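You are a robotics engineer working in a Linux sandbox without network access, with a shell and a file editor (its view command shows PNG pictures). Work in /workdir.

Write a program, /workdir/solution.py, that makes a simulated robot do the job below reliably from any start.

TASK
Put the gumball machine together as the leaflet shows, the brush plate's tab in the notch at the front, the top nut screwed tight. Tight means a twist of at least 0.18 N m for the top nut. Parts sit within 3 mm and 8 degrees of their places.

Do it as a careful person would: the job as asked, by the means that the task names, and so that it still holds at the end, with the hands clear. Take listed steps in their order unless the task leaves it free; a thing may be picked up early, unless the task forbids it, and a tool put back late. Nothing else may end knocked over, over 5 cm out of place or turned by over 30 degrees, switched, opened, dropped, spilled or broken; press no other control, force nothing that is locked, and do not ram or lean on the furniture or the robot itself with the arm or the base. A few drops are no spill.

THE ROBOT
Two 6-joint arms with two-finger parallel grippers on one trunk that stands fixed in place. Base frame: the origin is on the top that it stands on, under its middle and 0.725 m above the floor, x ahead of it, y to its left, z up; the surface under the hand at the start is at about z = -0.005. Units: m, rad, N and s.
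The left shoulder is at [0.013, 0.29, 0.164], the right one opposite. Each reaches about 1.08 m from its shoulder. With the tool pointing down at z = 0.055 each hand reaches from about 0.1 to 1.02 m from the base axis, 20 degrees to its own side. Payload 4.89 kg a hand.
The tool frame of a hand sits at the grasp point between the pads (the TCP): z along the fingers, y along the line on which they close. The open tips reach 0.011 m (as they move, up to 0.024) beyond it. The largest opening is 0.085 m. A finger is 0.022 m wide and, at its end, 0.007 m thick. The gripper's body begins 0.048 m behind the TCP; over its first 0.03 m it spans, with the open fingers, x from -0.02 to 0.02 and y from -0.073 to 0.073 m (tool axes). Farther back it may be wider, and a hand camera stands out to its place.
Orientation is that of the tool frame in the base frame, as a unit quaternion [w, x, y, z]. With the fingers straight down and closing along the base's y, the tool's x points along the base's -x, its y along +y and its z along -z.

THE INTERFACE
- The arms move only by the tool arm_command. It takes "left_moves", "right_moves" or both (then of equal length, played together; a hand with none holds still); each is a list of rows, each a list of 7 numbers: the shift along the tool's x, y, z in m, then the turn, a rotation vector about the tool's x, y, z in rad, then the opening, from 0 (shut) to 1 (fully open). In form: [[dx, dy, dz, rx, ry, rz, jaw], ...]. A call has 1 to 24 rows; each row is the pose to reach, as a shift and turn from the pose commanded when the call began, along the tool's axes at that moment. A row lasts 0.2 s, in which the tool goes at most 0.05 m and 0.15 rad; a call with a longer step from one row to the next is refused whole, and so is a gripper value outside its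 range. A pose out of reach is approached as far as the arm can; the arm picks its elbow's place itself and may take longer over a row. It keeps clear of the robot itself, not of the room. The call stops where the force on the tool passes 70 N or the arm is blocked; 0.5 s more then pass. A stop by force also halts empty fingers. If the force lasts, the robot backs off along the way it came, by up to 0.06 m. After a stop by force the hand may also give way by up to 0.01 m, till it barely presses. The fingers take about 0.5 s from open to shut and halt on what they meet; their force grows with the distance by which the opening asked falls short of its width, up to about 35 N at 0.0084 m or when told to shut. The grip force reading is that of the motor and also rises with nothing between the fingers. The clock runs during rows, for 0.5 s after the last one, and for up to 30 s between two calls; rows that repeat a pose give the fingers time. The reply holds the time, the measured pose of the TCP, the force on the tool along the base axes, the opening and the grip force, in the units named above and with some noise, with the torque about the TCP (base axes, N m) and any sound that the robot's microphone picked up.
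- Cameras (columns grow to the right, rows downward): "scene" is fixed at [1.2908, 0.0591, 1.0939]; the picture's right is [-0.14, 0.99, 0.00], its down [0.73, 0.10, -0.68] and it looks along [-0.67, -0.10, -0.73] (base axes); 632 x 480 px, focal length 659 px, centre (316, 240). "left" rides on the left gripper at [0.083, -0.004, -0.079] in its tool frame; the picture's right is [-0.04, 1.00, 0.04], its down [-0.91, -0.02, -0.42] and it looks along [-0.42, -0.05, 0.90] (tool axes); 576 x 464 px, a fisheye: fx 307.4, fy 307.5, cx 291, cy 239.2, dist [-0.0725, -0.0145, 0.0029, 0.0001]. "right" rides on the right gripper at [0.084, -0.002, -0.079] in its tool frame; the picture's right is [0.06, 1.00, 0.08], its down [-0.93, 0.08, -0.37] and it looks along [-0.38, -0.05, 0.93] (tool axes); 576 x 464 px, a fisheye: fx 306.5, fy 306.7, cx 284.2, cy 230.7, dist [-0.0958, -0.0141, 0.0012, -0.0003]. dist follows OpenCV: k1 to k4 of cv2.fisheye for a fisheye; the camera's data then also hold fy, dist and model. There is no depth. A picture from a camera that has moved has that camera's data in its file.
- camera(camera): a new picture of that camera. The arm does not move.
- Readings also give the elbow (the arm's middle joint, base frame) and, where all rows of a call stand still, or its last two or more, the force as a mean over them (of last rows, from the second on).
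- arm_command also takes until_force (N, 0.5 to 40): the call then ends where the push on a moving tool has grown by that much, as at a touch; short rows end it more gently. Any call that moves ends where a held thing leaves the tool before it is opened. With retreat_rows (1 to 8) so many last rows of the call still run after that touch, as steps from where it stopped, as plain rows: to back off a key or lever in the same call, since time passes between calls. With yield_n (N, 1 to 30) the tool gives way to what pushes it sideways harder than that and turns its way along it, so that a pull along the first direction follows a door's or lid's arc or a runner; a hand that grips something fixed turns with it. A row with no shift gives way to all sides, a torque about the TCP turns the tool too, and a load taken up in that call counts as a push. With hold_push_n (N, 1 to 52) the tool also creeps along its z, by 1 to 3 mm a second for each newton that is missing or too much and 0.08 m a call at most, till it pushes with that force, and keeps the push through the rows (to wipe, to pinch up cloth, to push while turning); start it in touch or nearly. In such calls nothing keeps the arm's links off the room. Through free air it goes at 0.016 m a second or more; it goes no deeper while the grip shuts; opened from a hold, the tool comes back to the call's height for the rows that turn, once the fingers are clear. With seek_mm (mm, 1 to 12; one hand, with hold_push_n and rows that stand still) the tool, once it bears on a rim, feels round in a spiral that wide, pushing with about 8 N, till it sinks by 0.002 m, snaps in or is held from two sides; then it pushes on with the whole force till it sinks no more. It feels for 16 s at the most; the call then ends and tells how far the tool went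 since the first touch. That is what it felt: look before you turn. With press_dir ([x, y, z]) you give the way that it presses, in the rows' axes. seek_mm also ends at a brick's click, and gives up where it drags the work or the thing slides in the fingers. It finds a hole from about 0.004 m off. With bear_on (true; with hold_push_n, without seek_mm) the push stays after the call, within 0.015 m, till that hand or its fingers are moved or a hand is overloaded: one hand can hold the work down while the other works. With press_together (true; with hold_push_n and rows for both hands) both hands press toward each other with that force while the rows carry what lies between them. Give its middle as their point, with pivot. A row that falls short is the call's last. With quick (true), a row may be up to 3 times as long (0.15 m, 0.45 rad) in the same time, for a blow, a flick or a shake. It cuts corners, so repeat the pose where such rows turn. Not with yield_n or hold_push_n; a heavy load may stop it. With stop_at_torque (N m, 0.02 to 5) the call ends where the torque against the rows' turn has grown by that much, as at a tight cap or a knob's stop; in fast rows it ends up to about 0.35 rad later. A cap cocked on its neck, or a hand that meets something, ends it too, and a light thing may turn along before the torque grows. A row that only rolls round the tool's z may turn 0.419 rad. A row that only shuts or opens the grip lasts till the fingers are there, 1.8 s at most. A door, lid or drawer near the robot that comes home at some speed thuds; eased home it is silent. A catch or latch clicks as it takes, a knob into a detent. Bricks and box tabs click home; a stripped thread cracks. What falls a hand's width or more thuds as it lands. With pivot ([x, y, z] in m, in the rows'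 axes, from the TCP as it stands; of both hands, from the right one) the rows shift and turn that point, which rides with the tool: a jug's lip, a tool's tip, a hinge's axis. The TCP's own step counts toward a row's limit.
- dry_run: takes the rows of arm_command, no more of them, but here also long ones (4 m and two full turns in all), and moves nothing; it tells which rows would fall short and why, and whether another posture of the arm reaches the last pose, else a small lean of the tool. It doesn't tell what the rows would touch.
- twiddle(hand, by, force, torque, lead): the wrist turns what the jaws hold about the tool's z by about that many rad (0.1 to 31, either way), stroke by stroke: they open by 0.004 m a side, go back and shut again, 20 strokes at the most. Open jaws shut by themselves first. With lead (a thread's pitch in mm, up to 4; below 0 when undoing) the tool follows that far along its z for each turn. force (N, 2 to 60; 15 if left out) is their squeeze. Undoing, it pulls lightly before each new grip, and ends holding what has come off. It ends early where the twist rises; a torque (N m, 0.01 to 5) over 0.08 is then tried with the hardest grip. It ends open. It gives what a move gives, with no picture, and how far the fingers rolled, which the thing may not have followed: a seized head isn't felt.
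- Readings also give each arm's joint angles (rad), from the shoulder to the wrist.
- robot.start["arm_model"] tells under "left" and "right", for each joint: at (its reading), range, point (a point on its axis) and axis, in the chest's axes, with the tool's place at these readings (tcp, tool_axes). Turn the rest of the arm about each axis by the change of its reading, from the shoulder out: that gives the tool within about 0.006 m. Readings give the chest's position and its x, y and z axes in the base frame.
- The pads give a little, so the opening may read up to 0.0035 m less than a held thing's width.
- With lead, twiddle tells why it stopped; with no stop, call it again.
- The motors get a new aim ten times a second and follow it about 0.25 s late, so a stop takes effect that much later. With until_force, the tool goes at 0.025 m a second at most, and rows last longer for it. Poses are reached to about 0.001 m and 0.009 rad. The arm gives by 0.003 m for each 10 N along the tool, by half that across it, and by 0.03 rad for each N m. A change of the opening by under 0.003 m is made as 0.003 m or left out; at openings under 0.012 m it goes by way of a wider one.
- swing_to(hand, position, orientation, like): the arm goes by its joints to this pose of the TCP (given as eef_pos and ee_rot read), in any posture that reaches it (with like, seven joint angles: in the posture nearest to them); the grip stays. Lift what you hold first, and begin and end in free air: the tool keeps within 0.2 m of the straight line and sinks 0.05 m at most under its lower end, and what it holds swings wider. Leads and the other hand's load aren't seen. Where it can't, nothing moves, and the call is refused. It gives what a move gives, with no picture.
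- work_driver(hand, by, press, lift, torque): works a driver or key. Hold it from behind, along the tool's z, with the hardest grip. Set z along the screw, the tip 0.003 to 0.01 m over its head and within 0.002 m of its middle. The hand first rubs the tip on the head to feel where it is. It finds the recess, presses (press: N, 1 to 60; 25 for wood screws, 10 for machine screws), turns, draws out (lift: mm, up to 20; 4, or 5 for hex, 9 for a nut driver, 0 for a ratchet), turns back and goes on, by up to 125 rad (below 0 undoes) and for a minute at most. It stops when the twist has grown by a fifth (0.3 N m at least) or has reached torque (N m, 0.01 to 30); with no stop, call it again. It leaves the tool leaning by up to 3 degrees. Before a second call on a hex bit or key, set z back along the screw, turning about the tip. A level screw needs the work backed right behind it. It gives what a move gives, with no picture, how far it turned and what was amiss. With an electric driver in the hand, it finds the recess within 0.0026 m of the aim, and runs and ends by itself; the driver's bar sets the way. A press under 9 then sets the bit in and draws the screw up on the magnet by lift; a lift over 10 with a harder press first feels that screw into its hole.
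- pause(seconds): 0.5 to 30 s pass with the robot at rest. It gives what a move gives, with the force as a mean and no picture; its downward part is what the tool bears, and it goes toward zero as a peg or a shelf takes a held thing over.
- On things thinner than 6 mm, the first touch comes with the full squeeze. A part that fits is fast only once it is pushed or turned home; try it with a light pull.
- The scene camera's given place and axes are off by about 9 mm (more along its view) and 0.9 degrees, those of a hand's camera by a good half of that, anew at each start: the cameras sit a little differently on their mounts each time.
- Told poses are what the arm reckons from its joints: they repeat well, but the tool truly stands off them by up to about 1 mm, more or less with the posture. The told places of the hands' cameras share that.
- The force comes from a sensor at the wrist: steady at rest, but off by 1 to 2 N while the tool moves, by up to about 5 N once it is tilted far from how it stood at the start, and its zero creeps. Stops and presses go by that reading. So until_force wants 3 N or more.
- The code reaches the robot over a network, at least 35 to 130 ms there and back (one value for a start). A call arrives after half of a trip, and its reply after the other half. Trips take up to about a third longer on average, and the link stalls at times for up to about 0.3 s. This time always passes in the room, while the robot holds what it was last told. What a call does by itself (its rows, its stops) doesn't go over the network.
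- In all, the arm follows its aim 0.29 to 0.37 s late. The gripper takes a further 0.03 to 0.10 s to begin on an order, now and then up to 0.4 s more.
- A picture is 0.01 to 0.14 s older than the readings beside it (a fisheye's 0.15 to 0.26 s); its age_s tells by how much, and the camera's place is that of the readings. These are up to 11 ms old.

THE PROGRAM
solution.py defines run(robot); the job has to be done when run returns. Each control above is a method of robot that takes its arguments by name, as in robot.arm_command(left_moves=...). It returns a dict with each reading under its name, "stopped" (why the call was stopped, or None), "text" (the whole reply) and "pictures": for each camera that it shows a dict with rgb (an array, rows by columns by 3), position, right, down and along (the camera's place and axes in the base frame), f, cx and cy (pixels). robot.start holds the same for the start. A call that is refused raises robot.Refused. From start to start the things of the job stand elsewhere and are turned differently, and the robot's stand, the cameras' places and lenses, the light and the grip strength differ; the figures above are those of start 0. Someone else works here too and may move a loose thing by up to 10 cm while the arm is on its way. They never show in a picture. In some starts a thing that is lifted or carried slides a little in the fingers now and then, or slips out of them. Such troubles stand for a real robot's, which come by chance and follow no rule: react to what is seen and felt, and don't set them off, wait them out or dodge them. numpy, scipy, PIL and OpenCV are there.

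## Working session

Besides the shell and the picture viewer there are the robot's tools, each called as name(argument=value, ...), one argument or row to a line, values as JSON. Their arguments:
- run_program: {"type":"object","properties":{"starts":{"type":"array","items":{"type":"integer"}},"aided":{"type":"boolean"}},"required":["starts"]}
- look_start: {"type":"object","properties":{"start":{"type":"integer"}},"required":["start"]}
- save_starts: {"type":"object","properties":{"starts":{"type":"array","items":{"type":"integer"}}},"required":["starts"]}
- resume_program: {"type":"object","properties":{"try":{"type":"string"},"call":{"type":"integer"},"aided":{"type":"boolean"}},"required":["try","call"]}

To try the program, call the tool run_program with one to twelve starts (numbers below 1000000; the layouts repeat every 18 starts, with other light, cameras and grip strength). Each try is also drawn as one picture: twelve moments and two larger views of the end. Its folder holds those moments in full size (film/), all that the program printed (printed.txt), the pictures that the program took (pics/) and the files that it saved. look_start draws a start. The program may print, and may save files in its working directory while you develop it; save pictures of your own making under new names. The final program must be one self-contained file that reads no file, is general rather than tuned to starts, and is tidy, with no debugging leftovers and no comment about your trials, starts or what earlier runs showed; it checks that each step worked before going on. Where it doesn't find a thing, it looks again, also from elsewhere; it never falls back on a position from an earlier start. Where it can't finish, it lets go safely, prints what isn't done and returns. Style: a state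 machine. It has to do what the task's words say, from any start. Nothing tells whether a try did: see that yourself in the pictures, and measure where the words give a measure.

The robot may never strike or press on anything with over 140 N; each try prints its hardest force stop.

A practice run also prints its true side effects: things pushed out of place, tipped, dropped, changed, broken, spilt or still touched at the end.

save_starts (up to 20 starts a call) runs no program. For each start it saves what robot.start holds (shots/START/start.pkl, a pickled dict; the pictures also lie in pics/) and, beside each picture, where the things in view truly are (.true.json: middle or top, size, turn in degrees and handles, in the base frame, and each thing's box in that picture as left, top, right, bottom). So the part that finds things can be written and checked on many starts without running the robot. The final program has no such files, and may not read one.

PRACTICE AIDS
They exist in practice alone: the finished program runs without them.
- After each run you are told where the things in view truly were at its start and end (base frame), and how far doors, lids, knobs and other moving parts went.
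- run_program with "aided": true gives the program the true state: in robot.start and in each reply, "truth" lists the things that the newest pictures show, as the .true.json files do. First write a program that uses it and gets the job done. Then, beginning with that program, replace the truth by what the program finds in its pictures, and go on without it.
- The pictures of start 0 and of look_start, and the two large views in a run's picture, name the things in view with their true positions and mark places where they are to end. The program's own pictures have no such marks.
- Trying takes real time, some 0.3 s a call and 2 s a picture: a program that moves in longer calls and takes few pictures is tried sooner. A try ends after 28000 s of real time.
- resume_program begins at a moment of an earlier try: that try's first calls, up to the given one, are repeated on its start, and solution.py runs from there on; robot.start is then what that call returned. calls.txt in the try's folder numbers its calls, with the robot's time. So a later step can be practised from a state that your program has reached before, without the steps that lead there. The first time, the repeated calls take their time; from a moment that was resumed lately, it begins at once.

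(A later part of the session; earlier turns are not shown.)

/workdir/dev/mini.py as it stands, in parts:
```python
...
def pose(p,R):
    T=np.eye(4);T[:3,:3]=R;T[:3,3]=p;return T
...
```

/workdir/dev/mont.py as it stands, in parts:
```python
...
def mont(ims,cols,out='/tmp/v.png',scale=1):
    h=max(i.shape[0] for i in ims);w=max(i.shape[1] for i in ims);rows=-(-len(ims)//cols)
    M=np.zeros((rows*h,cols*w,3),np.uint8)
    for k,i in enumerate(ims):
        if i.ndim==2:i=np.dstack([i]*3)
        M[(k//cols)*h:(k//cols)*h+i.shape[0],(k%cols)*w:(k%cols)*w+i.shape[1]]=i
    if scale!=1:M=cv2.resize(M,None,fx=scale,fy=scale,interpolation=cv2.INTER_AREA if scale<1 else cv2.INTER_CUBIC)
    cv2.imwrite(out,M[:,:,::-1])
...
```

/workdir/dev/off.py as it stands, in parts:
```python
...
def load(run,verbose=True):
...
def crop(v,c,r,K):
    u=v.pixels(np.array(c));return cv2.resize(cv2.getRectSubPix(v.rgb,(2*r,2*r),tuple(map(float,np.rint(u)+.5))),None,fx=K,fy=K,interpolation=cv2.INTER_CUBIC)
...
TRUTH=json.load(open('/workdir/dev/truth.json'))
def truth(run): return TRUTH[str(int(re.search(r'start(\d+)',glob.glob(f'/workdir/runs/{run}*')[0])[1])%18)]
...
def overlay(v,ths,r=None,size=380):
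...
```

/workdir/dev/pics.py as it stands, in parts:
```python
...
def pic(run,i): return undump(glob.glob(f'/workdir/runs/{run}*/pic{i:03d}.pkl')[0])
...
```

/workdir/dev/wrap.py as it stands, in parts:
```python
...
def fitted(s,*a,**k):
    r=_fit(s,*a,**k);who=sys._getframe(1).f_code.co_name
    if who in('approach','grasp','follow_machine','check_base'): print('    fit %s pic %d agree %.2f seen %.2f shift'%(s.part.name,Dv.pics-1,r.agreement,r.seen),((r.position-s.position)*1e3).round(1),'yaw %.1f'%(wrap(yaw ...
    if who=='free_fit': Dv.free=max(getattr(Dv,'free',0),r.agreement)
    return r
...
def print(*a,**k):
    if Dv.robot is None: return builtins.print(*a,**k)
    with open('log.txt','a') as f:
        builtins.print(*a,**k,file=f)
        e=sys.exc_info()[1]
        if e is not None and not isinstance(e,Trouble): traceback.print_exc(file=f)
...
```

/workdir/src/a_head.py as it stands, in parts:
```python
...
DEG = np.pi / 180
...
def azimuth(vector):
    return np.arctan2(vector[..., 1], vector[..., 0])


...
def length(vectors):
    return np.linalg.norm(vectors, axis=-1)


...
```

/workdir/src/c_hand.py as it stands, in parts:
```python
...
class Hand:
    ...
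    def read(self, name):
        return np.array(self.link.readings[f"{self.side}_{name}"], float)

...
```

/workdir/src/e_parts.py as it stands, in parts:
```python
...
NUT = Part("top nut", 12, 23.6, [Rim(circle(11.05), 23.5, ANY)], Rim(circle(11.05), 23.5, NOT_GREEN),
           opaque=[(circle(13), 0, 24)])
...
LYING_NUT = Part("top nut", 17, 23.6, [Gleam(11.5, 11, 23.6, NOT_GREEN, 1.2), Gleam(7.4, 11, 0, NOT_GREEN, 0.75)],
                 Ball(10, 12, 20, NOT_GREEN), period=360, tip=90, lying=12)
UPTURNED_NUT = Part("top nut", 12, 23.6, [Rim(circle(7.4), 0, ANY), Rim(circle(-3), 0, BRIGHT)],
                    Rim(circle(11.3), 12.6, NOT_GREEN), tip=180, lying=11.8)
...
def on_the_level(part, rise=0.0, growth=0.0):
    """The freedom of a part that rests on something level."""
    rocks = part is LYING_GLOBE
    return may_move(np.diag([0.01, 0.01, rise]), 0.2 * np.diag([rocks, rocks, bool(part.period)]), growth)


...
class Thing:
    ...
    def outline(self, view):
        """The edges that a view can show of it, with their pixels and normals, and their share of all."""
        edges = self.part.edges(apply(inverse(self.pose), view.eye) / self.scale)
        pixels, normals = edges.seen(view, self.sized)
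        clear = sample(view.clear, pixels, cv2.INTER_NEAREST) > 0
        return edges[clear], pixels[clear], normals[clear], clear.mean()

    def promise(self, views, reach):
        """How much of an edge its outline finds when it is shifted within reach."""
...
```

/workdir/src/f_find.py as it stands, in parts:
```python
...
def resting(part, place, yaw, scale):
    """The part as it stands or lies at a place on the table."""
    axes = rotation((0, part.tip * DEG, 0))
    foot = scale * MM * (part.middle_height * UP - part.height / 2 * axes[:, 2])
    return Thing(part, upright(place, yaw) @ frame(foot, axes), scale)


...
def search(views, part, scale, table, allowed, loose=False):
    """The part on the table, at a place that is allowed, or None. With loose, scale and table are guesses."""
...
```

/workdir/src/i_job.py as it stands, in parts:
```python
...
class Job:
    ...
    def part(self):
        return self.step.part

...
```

View /tmp/v.png

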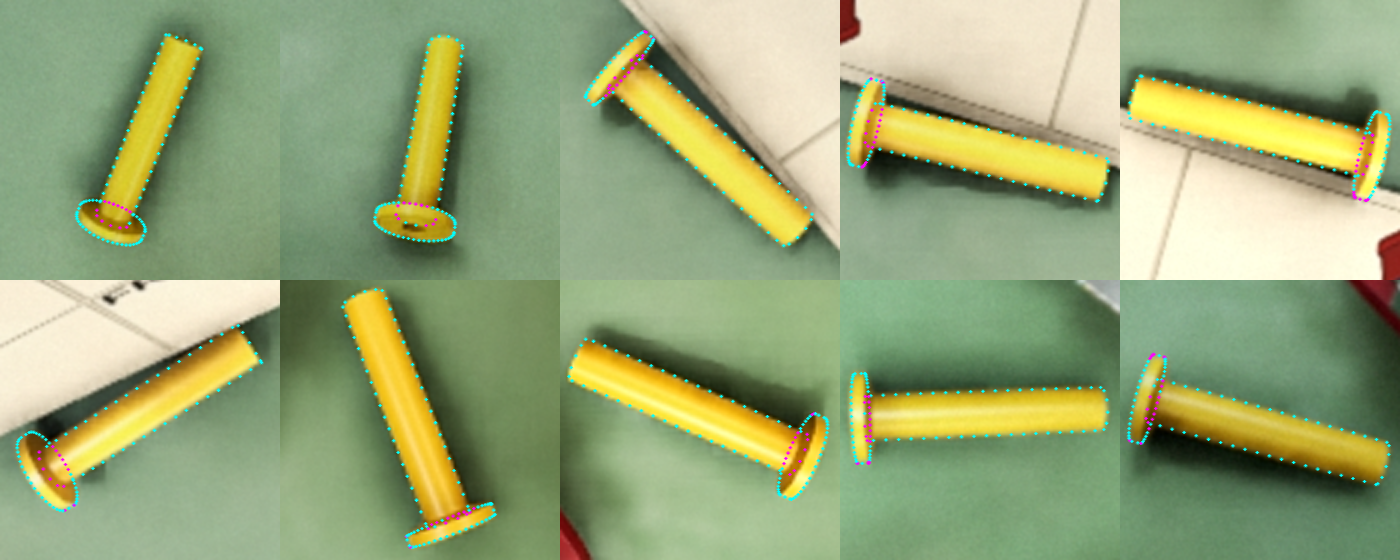

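```bash
cd /workdir; python - <<'E'
import json,numpy as np
T=json.load(open('dev/truth.json'))
for k,t in T.items():
    b=np.array(t['gumball machine base']['centre'])[:2]
    d={n:round(float(np.linalg.norm(np.array(x['centre'])[:2]-b)),2) for n,x in t.items()}
    print(k,'nut',d['top nut'],'far',max(d[n] for n in('gasket','candy wheel','brush plate','rod sleeve','gumball machine lid','globe')),{n:v for n,v in d.items() if 'nut' in n and n!='top nut' or 'tray' in n})
E
sed -n '/^def best_shift/,/^def /p' src/d_view.py; sed -n 128,175p runs/043_start133/log.txt | cut -c1-170
```

```text
0 nut 0.11 far 0.36 {}
1 nut 0.23 far 0.46 {}
2 nut 0.15 far 0.45 {}
3 nut 0.23 far 0.35 {}
4 nut 0.2 far 0.4 {'thumb nut[0.5, 0.29]': 0.55, 'scrap tray': 0.53, 'thumb nut[0.53, 0.34]': 0.6}
5 nut 0.14 far 0.42 {}
6 nut 0.2 far 0.39 {'thumb nut[0.51, 0.37]': 0.56, 'scrap tray': 0.57, 'thumb nut[0.52, 0.44]': 0.62, 'thumb nut[0.53, 0.5]': 0.69}
def best_shift(view, pixels, normals, shades, reach):
    """The shift of a whole outline, within reach, that lays it on the most edges."""
    best, step = np.zeros(2), 1.5 if reach > 8 else 1.0
    for span in (np.arange(-reach, reach + 0.1, step), np.arange(-1, 1.1, 0.5)):
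        shifts = best + np.stack(np.meshgrid(span, span), -1).reshape(-1, 2)
        strength = edge_strength(view, pixels + shifts[:, None], normals, shades)
        best = shifts[np.argmax(np.sqrt(np.clip(strength, 0, 40)).sum(1))]
    return best


def calibrate_colour(views):
    find top nut pic 79 False
    find top nut pic 79 False
    find top nut pic 80 False
    find top nut pic 81 False
    find top nut pic 82 ('0.88', 180, array([0.4674, 0.4297, 0.0062]), array([ 0.,  0., -1.]), 'true-est [ 1.  1. -0.] tall -0')
    find top nut pic 84 ('0.95', 180, array([0.4677, 0.4304, 0.0062]), array([ 0.,  0., -1.]), 'true-est [ 0.  1. -0.] tall -0')
[call 268 t 579 real 600] 6 CHOOSE
    grip left (52, np.float64(-3.0445524571644818)) 0 yaws 30 45 room 32 [0.4677 0.4304]
[call 268 t 579 real 604] 6 APPROACH
    fit top nut pic 85 agree 0.98 seen 1.00 shift [ 0.7 -0.2  0. ] yaw 0.0 true-est [-0.  1. -0.] tall -0
    fit top nut pic 86 agree 0.92 seen 1.00 shift [0.6 0.5 0. ] yaw 0.0 true-est [-1.  0. -0.] tall -0
[call 272 t 588 real 610] 6 GRASP
[call 276 t 594 real 614] 6 STAND_UP
[call 278 t 601 real 621] 6 SET_DOWN
    route [[0.47, 0.43, 0.04, 0.53], [0.47, 0.43, 0.03, 0.79], [0.47, 0.43, 0.03, 0.79]]
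    hold pic 87 agree 0.00 free 0.24 slide [0. 0. 0.] turn [0. 0. 0.] true-est [-1.  1.  1.] tall +5
    feel True h -0.5 df [0.5 0.2 1.2]
[call 285 t 614 real 632] 6 SEEK
    fit base pic 89 agree 0.91 seen 2.00 shift [-1.2  0.4  0. ] yaw -0.1 true-est [ 0.  0. -0.] tall -1 yaw 0
    find top nut pic 89 ('0.53', 90, array([0.4678, 0.4256, 0.0064]), array([-0.1309,  0.9914,  0.    ]), 'true-est [-2.  5.  1.] tall +6 yaw 153')
    find top nut pic 89 ('0.53', 90, array([0.4678, 0.4256, 0.0064]), array([-0.1309,  0.9914,  0.    ]), 'true-est [-2.  5.  1.] tall +6 yaw 153')
    find top nut pic 91 ('0.58', 90, array([0.4664, 0.4305, 0.0064]), array([-0.746, -0.666,  0.   ]), 'true-est [-0.  1.  1.] tall +6 yaw 29')
[call 296 t 641 real 656] 6 CHOOSE
    grip left (45, np.float64(-5.056349186104047)) 0 yaws 42 75 room 27 [0.4664 0.4305]
[call 296 t 641 real 658] 6 APPROACH
    fit top nut pic 92 agree 0.44 seen 1.00 shift [-0.8 -2.1  0. ] yaw -0.5 true-est [0. 3. 1.] tall +6 yaw 30
the top nut is not where it was
    find top nut pic 92 False
    find top nut pic 93 ('0.54', 0.0, array([0.1165, 0.098 , 0.0062]), array([0., 0., 1.]), 'true-est [350. 333.   1.] tall +6')
    find top nut pic 95 False
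    find top nut pic 95 False
    find top nut pic 96 ('0.54', 90, array([0.4648, 0.4299, 0.0064]), array([-0.6608, -0.7506,  0.    ]), 'true-est [1. 1. 1.] tall +6 yaw 22')
    find top nut pic 98 False
    find top nut pic 98 False
    find top nut pic 99 False
    ! 320 heard: thud, thud
    find top nut pic 100 False
    find top nut pic 101 False
    find top nut pic 102 False
    find top nut pic 103 False
    find top nut pic 104 False
    find top nut pic 105 False
    find top nut pic 106 False
    find top nut pic 107 False
    find top nut pic 108 False
    find top nut pic 109 False
    ! 349 stopped in row 3 (right hand): the held thing left the tool; the commanded pose is now the measured one
    find top nut pic 110 FalseTraceback (most recent call last):
  File "<stdin>", line 4, in <module>
KeyError: 'gumball machine base'
```

```bash
cd /workdir; cat src/h_grips.py src/c_hand.py
```

```text
# ---------------------------------------------------------------------------------------------
# How each part is held, and where it goes (mm at scale 1)
# ---------------------------------------------------------------------------------------------

@dataclass
class Step:
    part: Part
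    holds: tuple        # each a lean of the hand (degrees) and how far the pads' lower corner passes the axis
    width: float        # of what the pads close on
    aside: float        # of the grip from the part's axis: rings are taken by their wall
    low: float          # height of the pads' lower corner on the part
    entry: float        # height on the machine at which the part's foot meets its guide
    stop: float         # height down to which the hand can bring it
    seat: float         # height at which it ends
    push: float = 4     # N, with which it is slid down its guide
    slack: float = 0    # so far above its stop it is safe in its guide, and may be let go
    depth: float = 0    # how far the pads may pass its axis (of a ring, its wall) when it lies on its side


FROM_ABOVE = (0, -11)
TABLE_HOLDS = ((15, -8), FROM_ABOVE, (27, -5), (36, -2), (48, 0))
RIGHTING_LEANS = (45, -45, 52, -38, 58, -32)
ROD_TOP, OVER_ROD, COLLAR_RADIUS, COLLAR_TOP, OVER_COLLAR = 227, 252, 45.1, 93.5, 107
STEPS = [
    Step(WHEEL, ((56, 6), (50, 0)), 14, 0, 12.3, ROD_TOP, 70.3, 70.3, push=7, slack=12),
    Step(PLATE, ((56, 5), (50, 0)), 24, 0, 5.5, ROD_TOP, 82, 82, slack=5),
    Step(SLEEVE, ((31, -3), (45, 6)), 14.3, 0, 54, ROD_TOP, 98, 98, push=7, slack=14, depth=6.5),
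    Step(GASKET, ((56, 2), (42, 0), (34, -2)), 8.2, 50.3, 2, COLLAR_TOP, 91, 70.5),
    Step(GLOBE, ((42, -1), FROM_ABOVE), 4, 48.3, 102.5, COLLAR_TOP, 77.7, 77.7, slack=11, depth=15.5),
    Step(LID, ((50, 4), (35, -1), FROM_ABOVE), 23.8, 0, 20, ROD_TOP, 186, 186, push=7, slack=5),
    Step(NUT, (FROM_ABOVE,), 24, 0, 4, ROD_TOP, 222, 216.7, depth=10.5)]


@dataclass
class Grip:
    """A way to carry a step's part.

    side tells on which side of a ring's axis the hand is; tip is how far the part leans where it is picked up.
    """
    hand: Hand
    step: Step
    hold: tuple
    side: int
    pick_yaw: float = 0.0
    place_yaw: float = 0.0
    tip: float = 0.0
    room: float = 0.0

    @property
    def lean(self):
        return self.hold[0] * DEG

    @property
    def way_out(self):
        return unit(0.7 * UP - tool_axes(self.pick_yaw, self.tip)[:, 2]) if self.step.aside else UP

    def stance(self, foot, yaw, scale, tip=0.0):
        """The stances that hold the part with its foot there; foot, yaw and tip broadcast."""
        sense, step = -1 if self.lean < 0 else 1, self.step
        corner = (-sense * PAD_HALF_WIDTH, -self.side * step.aside * scale * MM, pad_tip(step.width * scale * MM))
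        place = foot + tool_axes(yaw, tip) @ (sense * self.hold[1] * MM, 0, -step.low * scale * MM)
        return self.hand.arm.stance(place - tool_axes(yaw, self.lean + tip) @ corner, yaw, self.lean + tip)

    def clearance(self, bench, close_to, stances):
        space = bench.space(self.hand, close_to, other=False)
        space.in_tool = self.hand.shape(self.step.width * MM + 0.014)
        return space.clearance(stances).min(0)


def room_at(bench, grip, foot, yaws):
    """For each yaw, the least clearance of a grip at a place of the part's foot and over it; and those stances."""
    close_to, above = [grip.step.part], foot + HOVER * UP
    if bench.on_machine(foot):
        close_to, above = close_to + [BASE], bench.things[BASE].point(OVER_ROD + 15)
    stances = grip.stance(np.array([foot, above])[:, None], yaws, bench.scale)
    return grip.clearance(bench, close_to, stances), stances


def awkwardness(part, yaws):
    """What speaks against a grip from these sides of a part.

    A part on its side is best taken across its axis. Between its hub's twelve flats the brush plate rolls in
    the fingers, and in line with the hand its straight edges are hidden.
    """
    if part.tip % 180:
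        skew = np.abs(np.sin(yaws))
        return np.where(skew * part.height < 41, 2 * skew, np.inf)
    return (part is PLATE) * (np.abs(np.sin(6 * yaws)) + 0.9 * (np.abs(np.cos(yaws) + 0.1) > 0.85))


def best_grip(bench, step, source, spot=None, failed=()):
    """The best grip with which one hand takes the part from a pose to its seat, or to a spot on the table."""
    target = shifted(bench.things[BASE].pose, step.stop * bench.scale * MM * UP) if spot is None else spot
    holds = step.holds if spot is None or bench.on_machine(source[:3, 3]) else TABLE_HOLDS
    yaws, turns = yaw_of(source) + all_round(48), all_round(48)
    if step.part.period:
        turns = yaw_of(target) - yaw_of(source) + np.arange(0, 360, step.part.period) * DEG
    best, best_worth = None, -np.inf
    for hand, hold, side in itertools.product(bench.hands, holds, (1, -1) if step.aside else (0,)):
        grip = Grip(hand, step, hold, side)
        pick_room, picks = room_at(bench, grip, source[:3, 3], yaws)
        place_room, places = room_at(bench, grip, target[:3, 3], yaws + turns[0])
        ends = (np.arange(48)[:, None] + np.rint((turns - turns[0]) / (yaws[1] - yaws[0])).astype(int)) % 48
        room = np.minimum(pick_room[:, None], place_room[ends])
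        pick_turn, place_turn = picks[0, :, TURN, None], places[0, ends, TURN]
        worth = (np.minimum(room, 0.035) + 4 * np.minimum(room, 0.01) + 0.1 * np.minimum(place_room[ends], 0.06)
                 - (0.012 if spot is None else 0.001) * holds.index(hold)
                 - 0.001 * (3 * np.abs(pick_turn - place_turn) + 0.5 * pick_turn ** 2 + place_turn ** 2)
                 - 0.025 * awkwardness(step.part, all_round(48)[:, None])
                 - 0.03 * np.maximum(1 - hand.arm.joints(places[1])[0][ends, 2], 0) - 1.0 * (room < 0.001)
                 - 0.015 * sum(np.exp(-4 * wrap(yaws[:, None] - old.pick_yaw) ** 2)
                               + np.exp(-4 * wrap(yaws[:, None] + turns - old.place_yaw) ** 2)
                               for old in failed if old.hand is hand))
        pick, turn = np.unravel_index(np.argmax(worth), worth.shape)
        if room[pick, turn] >= 0.001 and worth[pick, turn] > best_worth:
            best = replace(grip, pick_yaw=yaws[pick], place_yaw=yaws[pick] + turns[turn], room=room[pick, turn])
            best_worth = worth[pick, turn]
    return best


def plan_carry(bench, step, failed):
    """A grip unlike those that failed, and the spot where the part is first set down for a better grip (or None)."""
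    source = bench.things[step.part].pose
    direct = None if bench.on_machine(source[:3, 3]) else best_grip(bench, step, source, failed=failed)
    plans = [(direct.room + 0.003, direct, None)] if direct else []
    if not direct or direct.room < 0.007:
        in_place = best_grip(bench, step, source, source)
        turns = {0: [0], 120: [0, 40, -40], 360: [0, 70, -70, 140, -140]}[step.part.period] if in_place else []
        for place, turn in itertools.product(itertools.islice(bench.free_spots(step.part), 24), turns):
            spot = upright(place, yaw_of(source) + turn * DEG)
            second = best_grip(bench, step, spot)
            better = second and second.room > (0.01 if direct else 0.001)
            first = better and best_grip(bench, step, source, spot, failed)
            if first:
                plans.append((min(first.room, second.room - 0.006), first, spot))
                if plans[-1][0] > min(0.01, in_place.room - 0.002):
                    break
    if not plans:
        raise Trouble(f"no hand can take the {step.part.name} to the machine")
    return max(plans, key=lambda plan: plan[0])[1:]


def righting_grip(bench, step, thing, spots, failed=()):
    """The best grip on a part that has fallen over, with the spot on which it can stand that part up; or None.

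    Either neck of the globe may come up. A nut that stands on its head is turned onto any side first.
    """
    half, plans = step.part.middle_height * bench.scale * MM, []
    tops = {LYING_GLOBE: np.outer((1, -1), thing.pose[:3, 2]),
            UPTURNED_NUT: heading(all_round(12))}.get(thing.part, [thing.pose[:3, 2]])
    for hand, lean, side in itertools.product(bench.hands, RIGHTING_LEANS, (1, -1) if step.aside else (0,)):
        grip = Grip(hand, step, (lean, step.depth - 2 * PAD_HALF_WIDTH / MM * np.cos(lean * DEG)), side)
        places = grip.stance(spots[:, None], all_round(24), bench.scale)
        place_room = grip.clearance(bench, [step.part], [places, raised(places, HOVER)])
        for top in tops:
            yaw, tip = azimuth(-np.sign(lean) * top), -np.sign(lean) * np.arccos(top[2])
            grip = replace(grip, pick_yaw=yaw, tip=tip)
            ways = np.array([0 * UP, LOW * UP, HOVER * grip.way_out])
            picks = grip.stance(thing.middle - half * top + ways, yaw, bench.scale, tip)
            room = np.minimum(grip.clearance(bench, [step.part], picks), place_room)
            worth = (np.minimum(room, 0.025) + 4 * np.minimum(room, 0.005) + 0.2 * np.minimum(place_room, 0.04)
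                     - 0.0005 * np.arange(len(spots))[:, None] - 0.001 * RIGHTING_LEANS.index(lean)
                     - 0.001 * (abs(picks[0, TURN]) + 4 * np.abs(places[..., TURN] - picks[0, TURN])) - 1.0 * (room < 0)
                     - 0.005 * sum((old.hand, old.hold, old.side) == (hand, grip.hold, side) for old in failed))
            spot, turn = np.unravel_index(np.argmax(worth), worth.shape)
            if room[spot, turn] > 0 and -48 < lean + tip / DEG < 60:
                plans.append((worth[spot, turn], replace(grip, place_yaw=all_round(24)[turn], room=room[spot, turn]),
                              upright(spots[spot])))
    return max(plans, key=lambda plan: plan[0])[1:] if plans else None


def plan_righting(bench, step, failed):
    """A grip that stands a fallen part up, or first takes it as it lies to where there is room; and the spot."""
    thing = bench.things[step.part]
    source = upright((*thing.middle[:2], bench.table), azimuth(thing.pose[:3, 2]))
    spots = np.array([*itertools.islice(bench.free_spots(step.part), 24), source[:3, 3]])
    plans = [righting_grip(bench, step, thing, spots, failed)]
    lift = replace(step, part=thing.part, low=1.5)
    if not step.aside and not (plans[0] and plans[0][0].room > 0.005) and best_grip(bench, lift, source, source):
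        for place, turn in itertools.product(spots, (0, 60, -60, 120, -120, 180)):
            yaw = yaw_of(source) + turn * DEG
            second = righting_grip(bench, step, resting(thing.part, place, yaw, bench.scale), place[None])
            first = second and second[0].room > 0.008 and best_grip(bench, lift, source, upright(place, yaw), failed)
            if first:
                plans.append((first, upright(place, yaw)))
                break
    if not any(plans):
        raise Trouble(f"no hand can stand the {step.part.name} up")
    return max(filter(None, plans), key=lambda plan: plan[0].room)


def plan_press(bench):
    """A hand, and the stances that take its shut fingers half way round the collar, just above it."""
    base, lean, way = bench.things[BASE], -14 * DEG, np.linspace(-1, 1, 24)
    sides, plans = all_round(24)[:, None] + way * np.pi / 2, []
    for hand, skew in itertools.product(bench.hands, np.array([0, 20, 40]) * DEG):
        yaws, gaps = sides - skew * way, 0.0025 + 0.007 * np.abs(np.sin(skew * way))[:, None]
        tips = base.point(OVER_COLLAR) - (COLLAR_RADIUS * bench.scale * MM + gaps) * heading(sides)
        arcs = hand.arm.stance(tips - tool_axes(yaws, lean) @ (-PAD_HALF_WIDTH, 0, PAD_TIP), yaws, lean)
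        space = bench.space(hand, [BASE], other=False)
        space.in_tool = hand.shape(0)
        room = space.clearance([raised(arcs, rise) for rise in (-0.033, 0.16)]).min((0, 2))
        plans += [(min(room[at], 0.025) - 0.01 * skew - 0.004 * length((arc[0] - hand.stance()) * STANCE_METRES),
                   hand, arc) for at in np.flatnonzero(room > 0) for arc in (arcs[at], arcs[at, ::-1])]
    if not plans:
        raise Trouble("no room to press the gasket")
    return max(plans, key=lambda plan: plan[0])[1:]

# ---------------------------------------------------------------------------------------------
# The hands
# ---------------------------------------------------------------------------------------------

class Link:
    """The way to the robot; it keeps the newest readings."""

    def __init__(self, robot):
        self.robot, self.readings = robot, robot.start

    def call(self, control, **arguments):
        try:
            reply = getattr(self.robot, control)(**arguments)
        except self.robot.Refused as refusal:
            raise Trouble(f"{control} was refused: {refusal}") from refusal
        if "left_eef_pos" in reply:
            self.readings = reply
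        return reply


class Hand:
    """One arm with its gripper and camera; load is the thing that it holds, in the tool frame."""

    ROWS_PER_CALL = 24

    def __init__(self, link, side):
        self.link, self.side = link, side
        self.arm = Kinematics(side, link.readings)
        self.opening = MAX_OPENING
        self.load = None
        self.mount = inverse(self.pose()) @ told_pose(link.readings["pictures"][side])
        self.lens = Lens(link.readings["pictures"][side])

    def read(self, name):
        return np.array(self.link.readings[f"{self.side}_{name}"], float)

    def pose(self):
        return frame(self.read("eef_pos"), Rotation.from_quat(np.roll(self.read("ee_rot"), -1)).as_matrix())

    def joints(self):
        return np.delete(self.read("joint angles"), 2)

    def stance(self):
        return min((self.arm.stance_of(self.pose(), backward) for backward in (False, True)),
                   key=lambda stance: abs(wrap(self.arm.mirror * stance[SWING] - self.joints()[0])))

    def shut(self):
        return self.read("width") < 0.0015

    def carried(self):
        """The load in the base frame."""
        return replace(self.load, pose=self.pose() @ self.load.pose)

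    def shape(self, opening=None):
        return hand_balls(self.read("width") if opening is None else opening, self.mount[:3, 3])

    def load_shape(self):
        return self.load.balls() if self.load else np.zeros((0, 4))

    def balls(self):
        """Balls (x, y, z, radius) that cover the arm with its foot and its load."""
        centres, radii = self.arm.balls(self.stance()[None], np.concatenate([self.shape(), self.load_shape()]))
        foot = [(*self.arm.shoulder[:2], 0.1, 0.07), (*self.arm.shoulder[:2], 0.03, 0.09)]
        return np.concatenate([foot, np.column_stack([centres[0], radii])])

    def rows(self, poses):
        steps = [inverse(self.pose()) @ pose for pose in poses]
        return [[*map(float, step[:3, 3]), *map(float, rotation_vector(step[:3, :3])),
                 float(self.opening / MAX_OPENING)] for step in steps]

    def play(self, poses, **options):
        """Go through the poses, one to a row; whether a stop that the options ask for ended it early."""
        for batch in np.array_split(np.array(poses), -(-len(poses) // self.ROWS_PER_CALL)):
            stopped = self.link.call("arm_command", **{f"{self.side}_moves": self.rows(batch)}, **options)["stopped"]
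            if self.load and self.shut():
                raise Trouble(f"the {self.load.part.name} slipped out of the fingers")
            if stopped and not options:
                raise Trouble(stopped)
            if stopped:
                return True
            give = 0.012 + 0.0005 * options.get("until_force", 0)
            if length(self.pose()[:3, 3] - batch[-1][:3, 3]) > give and "hold_push_n" not in options:
                raise Trouble(f"the {self.side} arm fell short")
        return False

    def move(self, goal, speed=0.1, rest=0, **options):
        """Go to a pose in a straight line, and rest there for so many rows."""
        start = self.pose()
        shift, turn = goal[:3, 3] - start[:3, 3], rotation_vector(goal[:3, :3] @ start[:3, :3].T)
        count = int(max(length(shift) / (0.2 * speed), length(turn) / 0.1)) + 1
        poses = [frame(start[:3, 3] + share * shift, rotation(share * turn) @ start[:3, :3])
                 for share in np.arange(1, count + 1) / count]
        return self.play(poses + [goal] * rest, **options)

    def feel(self, shift, force):
        """Move slowly by the shift; whether a push of that force ended the move early."""
        speed = max(0.012, length(shift) / 4.6)
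        return self.move(shifted(self.pose(), shift), speed, until_force=force)

    def stances_for(self, places):
        """The stances that bring the load's foot to these places (x, y, z, the hand's yaw and lean)."""
        yaws, leans = places[:, 3], places[:, 4]
        return self.arm.stance(places[:, :3] - tool_axes(yaws, leans) @ self.load.position, yaws, leans)

    def follow(self, path, to_stances=np.asarray):
        """Go along a path, slowing to a rest at each corner."""
        poses, speed = [], 0.13 if self.load else 0.2
        for first, second in itertools.pairwise(path):
            stances = to_stances(np.linspace(first, second, 21))
            tcp, axes = self.arm.tool(stances)
            turns = rotation_vector(axes[1:] @ axes[:-1].transpose(0, 2, 1))
            count = int(20 * max(length(np.diff(tcp, axis=0)).max() / (0.2 * speed),
                                 length(turns).max() / (0.65 * speed),
                                 np.abs(np.diff(stances[:, SWING])).max() / (0.5 * speed))) + 1
            shares = np.cumsum([0.5] + [1] * (count - 1) + [0.35, 0.15, 0]) / count
            poses += map(self.arm.pose, to_stances(first + np.outer(shares, second - first)))
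        self.play(poses + poses[-1:])

    def swing_to(self, stance):
        pose = self.arm.pose(stance)
        self.link.call("swing_to", hand=self.side, position=pose[:3, 3].tolist(),
                       orientation=np.roll(Rotation.from_matrix(pose[:3, :3]).as_quat(), 1).tolist(),
                       like=np.insert(self.arm.joints(stance[None])[0][0], 2, 0).tolist())

    def grip(self, opening):
        """Ask for an opening; the opening that the fingers reach."""
        self.opening = float(np.clip(opening, 0, MAX_OPENING))
        self.play([self.pose()] * 2)
        return float(self.read("width"))
```

```bash
cd /workdir; rm -f /tmp/v.png; python - <<'E'
import sys; sys.argv=['x']
exec(open('dev/pics.py').read())
for k,t in TRUTH.items():
    if 'gumball machine base' not in t or 'top nut' not in t or int(k)<7: continue
    b=np.array(t['gumball machine base']['centre'])[:2]
    d={n:round(float(np.linalg.norm(np.array(x['centre'])[:2]-b)),2) for n,x in t.items()}
    print(k,'nut',d['top nut'],'far',max(d.get(n,0) for n in('gasket','candy wheel','brush plate','rod sleeve','gumball machine lid','globe')),min([v for n,v in d.items() if 'thumb' in n]+[9]))
ims=[]
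run='043_start133'
t=pic(run,92)['things'][NUT]
for i in (90,91,92,96,97,98):
    v=pic(run,i)['view'];f=t.fitted([v],on_the_level(t.part),0.004);print(i,'%.2f'%f.agreement,azimuth(f.pose[:3,2])/DEG)
    ims+=[crop(v,t.middle,28,5),overlay(v,f,r=28,size=280)]
mont(ims,6,scale=1)
E
```

```text
8 nut 0.25 far 0.38 0.54
9 nut 0.16 far 0.4 9
10 nut 0.27 far 0.38 0.55
11 nut 0.11 far 0.34 0.54
12 nut 0.12 far 0.35 0.56
13 nut 0.14 far 0.36 0.57
14 nut 0.19 far 0.35 9
15 nut 0.21 far 0.37 0.58
16 nut 0.22 far 0.38 0.55
17 nut 0.17 far 0.37 0.55
90 0.45 -138.47254020469646
91 0.64 -135.60982974677577
92 0.51 -135.67435003107855
96 0.56 -135.55087422169922
97 0.00 -138.24397726897183
98 0.00 -138.24397726897183
```

View /tmp/v.png

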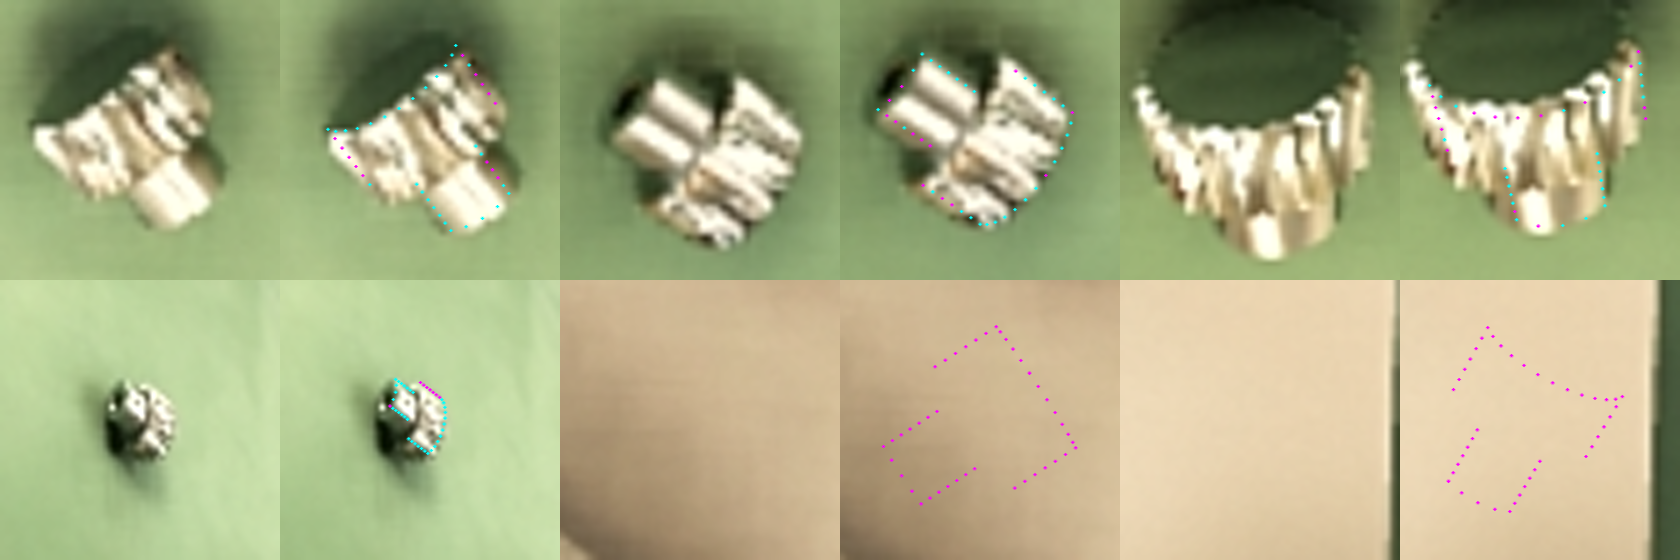

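```bash
cd /workdir; grep -h "top nut" runs/04[23]*/log.txt | grep -o "tall [+-][0-9]*" | sort | uniq -c; for r in runs/04[23]*; do echo $r; grep "top nut" $r/log.txt | grep -E "', 90,|tall \+[1-9]" | cut -c1-150 | sed -n '1p;$p'; done
```

```text
     24 tall +0
     35 tall +10
      6 tall +11
     13 tall +12
      6 tall +6
     43 tall +7
     24 tall -0
      5 tall -1
runs/042_start126
    find top nut pic 69 ('0.54', 90, array([0.3182, 0.3069, 0.0069]), array([-0.2289,  0.9734,  0.    ]), 'true-est [-178. -386.    0.] tall +12 yaw 1
    find top nut pic 101 ('0.50', 0.0, array([-0.0228, -0.2976,  0.0067]), array([0., 0., 1.]), 'true-est [163. 219.   0.] tall +12')
runs/042_start128
runs/042_start131
    find top nut pic 89 ('0.53', 90, array([0.3845, 0.2854, 0.0109]), array([-0.5679,  0.8231,  0.    ]), 'true-est [ -60. -391.    0.] tall +11 yaw 2
    find top nut pic 110 ('0.52', 0.0, array([ 0.6306, -0.4639,  0.0107]), array([0., 0., 1.]), 'true-est [-306.  358.    0.] tall +11')
runs/042_start137
    find top nut pic 65 ('0.53', 180, array([ 0.4895, -0.026 ,  0.0095]), array([ 0.,  0., -1.]), 'true-est [-6. -5.  1.] tall +7')
    find top nut pic 91 ('0.58', 0.0, array([ 0.4827, -0.0441,  0.0095]), array([0., 0., 1.]), 'true-est [ 0. 13.  1.] tall +7')
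runs/043_start133
    find top nut pic 89 ('0.53', 90, array([0.4678, 0.4256, 0.0064]), array([-0.1309,  0.9914,  0.    ]), 'true-est [-2.  5.  1.] tall +6 yaw 153')
    fit top nut pic 160 agree 0.86 seen 1.00 shift [0.5 0.2 0. ] yaw -0.4 true-est [-2.  1.  1.] tall +10 yaw -1
runs/043_start135
runs/043_start144
runs/043_start146
    find top nut pic 77 ('0.65', 0.0, array([0.1394, 0.0026, 0.0118]), array([0., 0., 1.]), 'true-est [-2. -1.  0.] tall +7')
    find top nut pic 114 ('0.58', 0.0, array([0.1394, 0.0027, 0.0118]), array([0., 0., 1.]), 'true-est [-2. -1.  0.] tall +7')
```

```bash
cd /workdir; rm -f /tmp/v.png; cat > dev/t_nut2.py <<'E'
import sys; sys.argv=['x']
exec(open('dev/pics.py').read())
import re
def truths(run):
    T={}
    for l in open(f'runs/{run}/log.txt'):
        m=re.search(r"find top nut pic (\d+) .*?array\(\[(.*?)\]\).*true-est \[(.*?)\] tall ([+-]\d+)",l)
        if m and int(m[4])>2: T[int(m[1])]=np.array(eval(m[2]))+np.array([float(x) for x in m[3].split()])/1e3
    return T
L70=replace(LYING_NUT,tip=70,lying=11.1)
ims=[]
for run in('042_start126','042_start131','042_start137','043_start133','043_start146'):
    T=truths(run);n=0
    for i in range(min(T)-3,max(T)+1):
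        c=T[min(T,key=lambda k:abs(k-i-.5))];p=pic(run,i);v=p['view'];c[2]=p['table']
        if length(v.eye-c)>0.3 or resting(LYING_NUT,c,0,p['scale']).outline(v)[3]<.9: continue
        R=[]
        for part in(LYING_NUT,L70,NUT,UPTURNED_NUT):
            th=max((resting(part,c,y*DEG,p['scale']) for y in range(0,part.period or 1,6)),key=lambda t:t.promise([v],0.003)).fitted([v],on_the_level(part),0.005);R.append(th)
        print(run,i,'d %.2f'%length(v.eye-c),['%.2f %4.0f %2.0f'%(t.agreement,azimuth(t.pose[:3,2])/DEG,length((t.middle-c)[:2])*1e3) for t in R])
        if n<2 or run[-3:]=='133' and i in(92,124,160): ims+=[overlay(v,t,r=28,size=220) for t in R[:2]]
        n+=1
        if n>7 and run[-3:]!='133': break
mont(ims,8,scale=1)
E
python dev/t_nut2.py
```

```text
042_start126 66 d 0.19 ['0.05  123  8', '0.00   36  4', '0.11    0 12', '0.08    0 10']
042_start126 73 d 0.24 ['0.71   63  2', '0.29  168  1', '0.47    0  2', '0.39    0  8']
042_start126 74 d 0.24 ['0.81   63  2', '0.56   66  4', '0.46    0  2', '0.48    0  6']
042_start126 81 d 0.24 ['0.63   63  3', '0.54   70  3', '0.35    0  3', '0.26    0  1']
042_start126 82 d 0.24 ['0.88   62  1', '0.73   58  3', '0.38    0  3', '0.46    0  6']
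042_start126 100 d 0.24 ['0.69   59  1', '0.51   70  2', '0.26    0  4', '0.28    0  8']
042_start126 101 d 0.24 ['0.75   61  1', '0.62   55  3', '0.50    0  3', '0.51    0  4']
042_start131 87 d 0.23 ['0.07 -112  9', '0.17 -131  4', '0.21    0  6', '0.06    0 11']
042_start131 92 d 0.26 ['0.25  106  2', '0.55  -17  4', '0.47    0  5', '0.26    0  4']
042_start131 93 d 0.24 ['0.74  153  1', '0.46  142  4', '0.27    0  7', '0.32    0  2']
042_start137 63 d 0.17 ['0.07   92  0', '0.04  106  1', '0.08    0  6', '0.06    0  5']
042_start137 66 d 0.24 ['0.57   28  1', '0.46   24  0', '0.37    0  3', '0.20    0  4']
042_start137 67 d 0.23 ['0.75   24  1', '0.49   32  4', '0.31    0  1', '0.52    0  6']
042_start137 68 d 0.29 ['0.58   25  1', '0.33  154  4', '0.39    0  6', '0.50    0  7']
042_start137 69 d 0.27 ['0.52   24  3', '0.40  144  4', '0.41    0  7', '0.33    0 10']
042_start137 76 d 0.23 ['0.90   27  1', '0.57   20  5', '0.27    0  5', '0.50    0  6']
042_start137 77 d 0.23 ['0.69   26  2', '0.39   41  6', '0.42    0  3', '0.35    0  4']
042_start137 80 d 0.23 ['0.65   28  2', '0.38   39  5', '0.40    0  4', '0.30    0  8']
043_start133 86 d 0.14 ['0.31  -11  2', '0.26   20  3', '0.10    0 10', '0.92    0  3']
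043_start133 87 d 0.17 ['0.31   47  4', '0.31   50  3', '0.21    0  3', '0.21    0  7']
043_start133 90 d 0.23 ['0.45 -139  1', '0.22  -15  3', '0.45    0  4', '0.37    0  7']
043_start133 91 d 0.23 ['0.67 -135  1', '0.74 -129  3', '0.42    0  5', '0.53    0  5']
043_start133 92 d 0.17 ['0.56 -134  3', '0.53 -132  4', '0.27    0  3', '0.33    0  7']
043_start133 97 d 0.24 ['0.00    6  0', '0.00  -60  0', '0.19    0  8', '0.12    0  6']
043_start133 98 d 0.23 ['0.24  155  8', '0.00  123  6', '0.17    0  9', '0.01    0  6']
043_start133 118 d 0.29 ['0.59   25  3', '0.35  153  7', '0.52    0  6', '0.35    0  2']
043_start133 131 d 0.24 ['0.73   25  1', '0.53   17  5', '0.46    0  4', '0.55    0  6']
043_start133 132 d 0.24 ['0.63   29  3', '0.54   27  1', '0.55    0  4', '0.25    0  3']
043_start133 133 d 0.23 ['0.78   26  2', '0.67   32  4', '0.34    0  2', '0.44    0  5']
043_start133 138 d 0.24 ['0.70   28  1', '0.55   24  1', '0.40    0  3', '0.43    0  4']
043_start133 139 d 0.24 ['0.75   27  1', '0.47   28  3', '0.43    0  2', '0.50    0  7']
043_start133 140 d 0.24 ['0.85   28  1', '0.62   30  4', '0.46    0  2', '0.50    0  6']
043_start133 143 d 0.24 ['0.72   27  2', '0.50   30  4', '0.43    0  3', '0.54    0  7']
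043_start133 144 d 0.24 ['0.71   27  2', '0.53   22  1', '0.55    0  5', '0.45    0  3']
043_start133 145 d 0.24 ['0.90   27  2', '0.65   30  4', '0.45    0  3', '0.54    0  7']
043_start133 148 d 0.24 ['0.83   28  1', '0.55   29  4', '0.34    0  2', '0.58    0  6']
043_start133 149 d 0.24 ['0.68   28  2', '0.55   23  0', '0.51    0  4', '0.42    0  8']
043_start133 150 d 0.24 ['0.88   27  1', '0.67   30  3', '0.46    0  2', '0.48    0  6']
043_start133 153 d 0.23 ['0.71   27  1', '0.55   23  0', '0.39    0  4', '0.37    0  7']
043_start133 154 d 0.24 ['0.73   27  1', '0.52   28  3', '0.39    0  1', '0.46    0  7']
043_start133 155 d 0.24 ['0.89   28  1', '0.69   30  4', '0.39    0  2', '0.48    0  5']
043_start133 158 d 0.24 ['0.74   27  1', '0.59   23  1', '0.46    0  4', '0.50    0  4']
043_start133 159 d 0.24 ['0.79   28  1', '0.46   28  4', '0.47    0  2', '0.54    0  6']
043_start146 78 d 0.23 ['0.61  151  1', '0.60  150  4', '0.31    0  2', '0.35    0  6']
043_start146 79 d 0.23 ['0.80  147  1', '0.74  151  4', '0.35    0  3', '0.29    0  6']
043_start146 82 d 0.23 ['0.74  146  2', '0.60  149  4', '0.42    0  4', '0.29    0  6']
043_start146 83 d 0.23 ['0.64  147  1', '0.54  150  4', '0.38    0  4', '0.37    0  6']
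043_start146 99 d 0.22 ['0.55  149  1', '0.53  153  4', '0.48    0  2', '0.37    0  6']
043_start146 100 d 0.22 ['0.56  145  2', '0.45  140  4', '0.43    0  2', '0.27    0  6']
043_start146 103 d 0.22 ['0.66  152  2', '0.60  155  4', '0.31    0  4', '0.35    0  6']
043_start146 104 d 0.22 ['0.51  141  2', '0.48  139  4', '0.42    0  2', '0.46    0  7']
```

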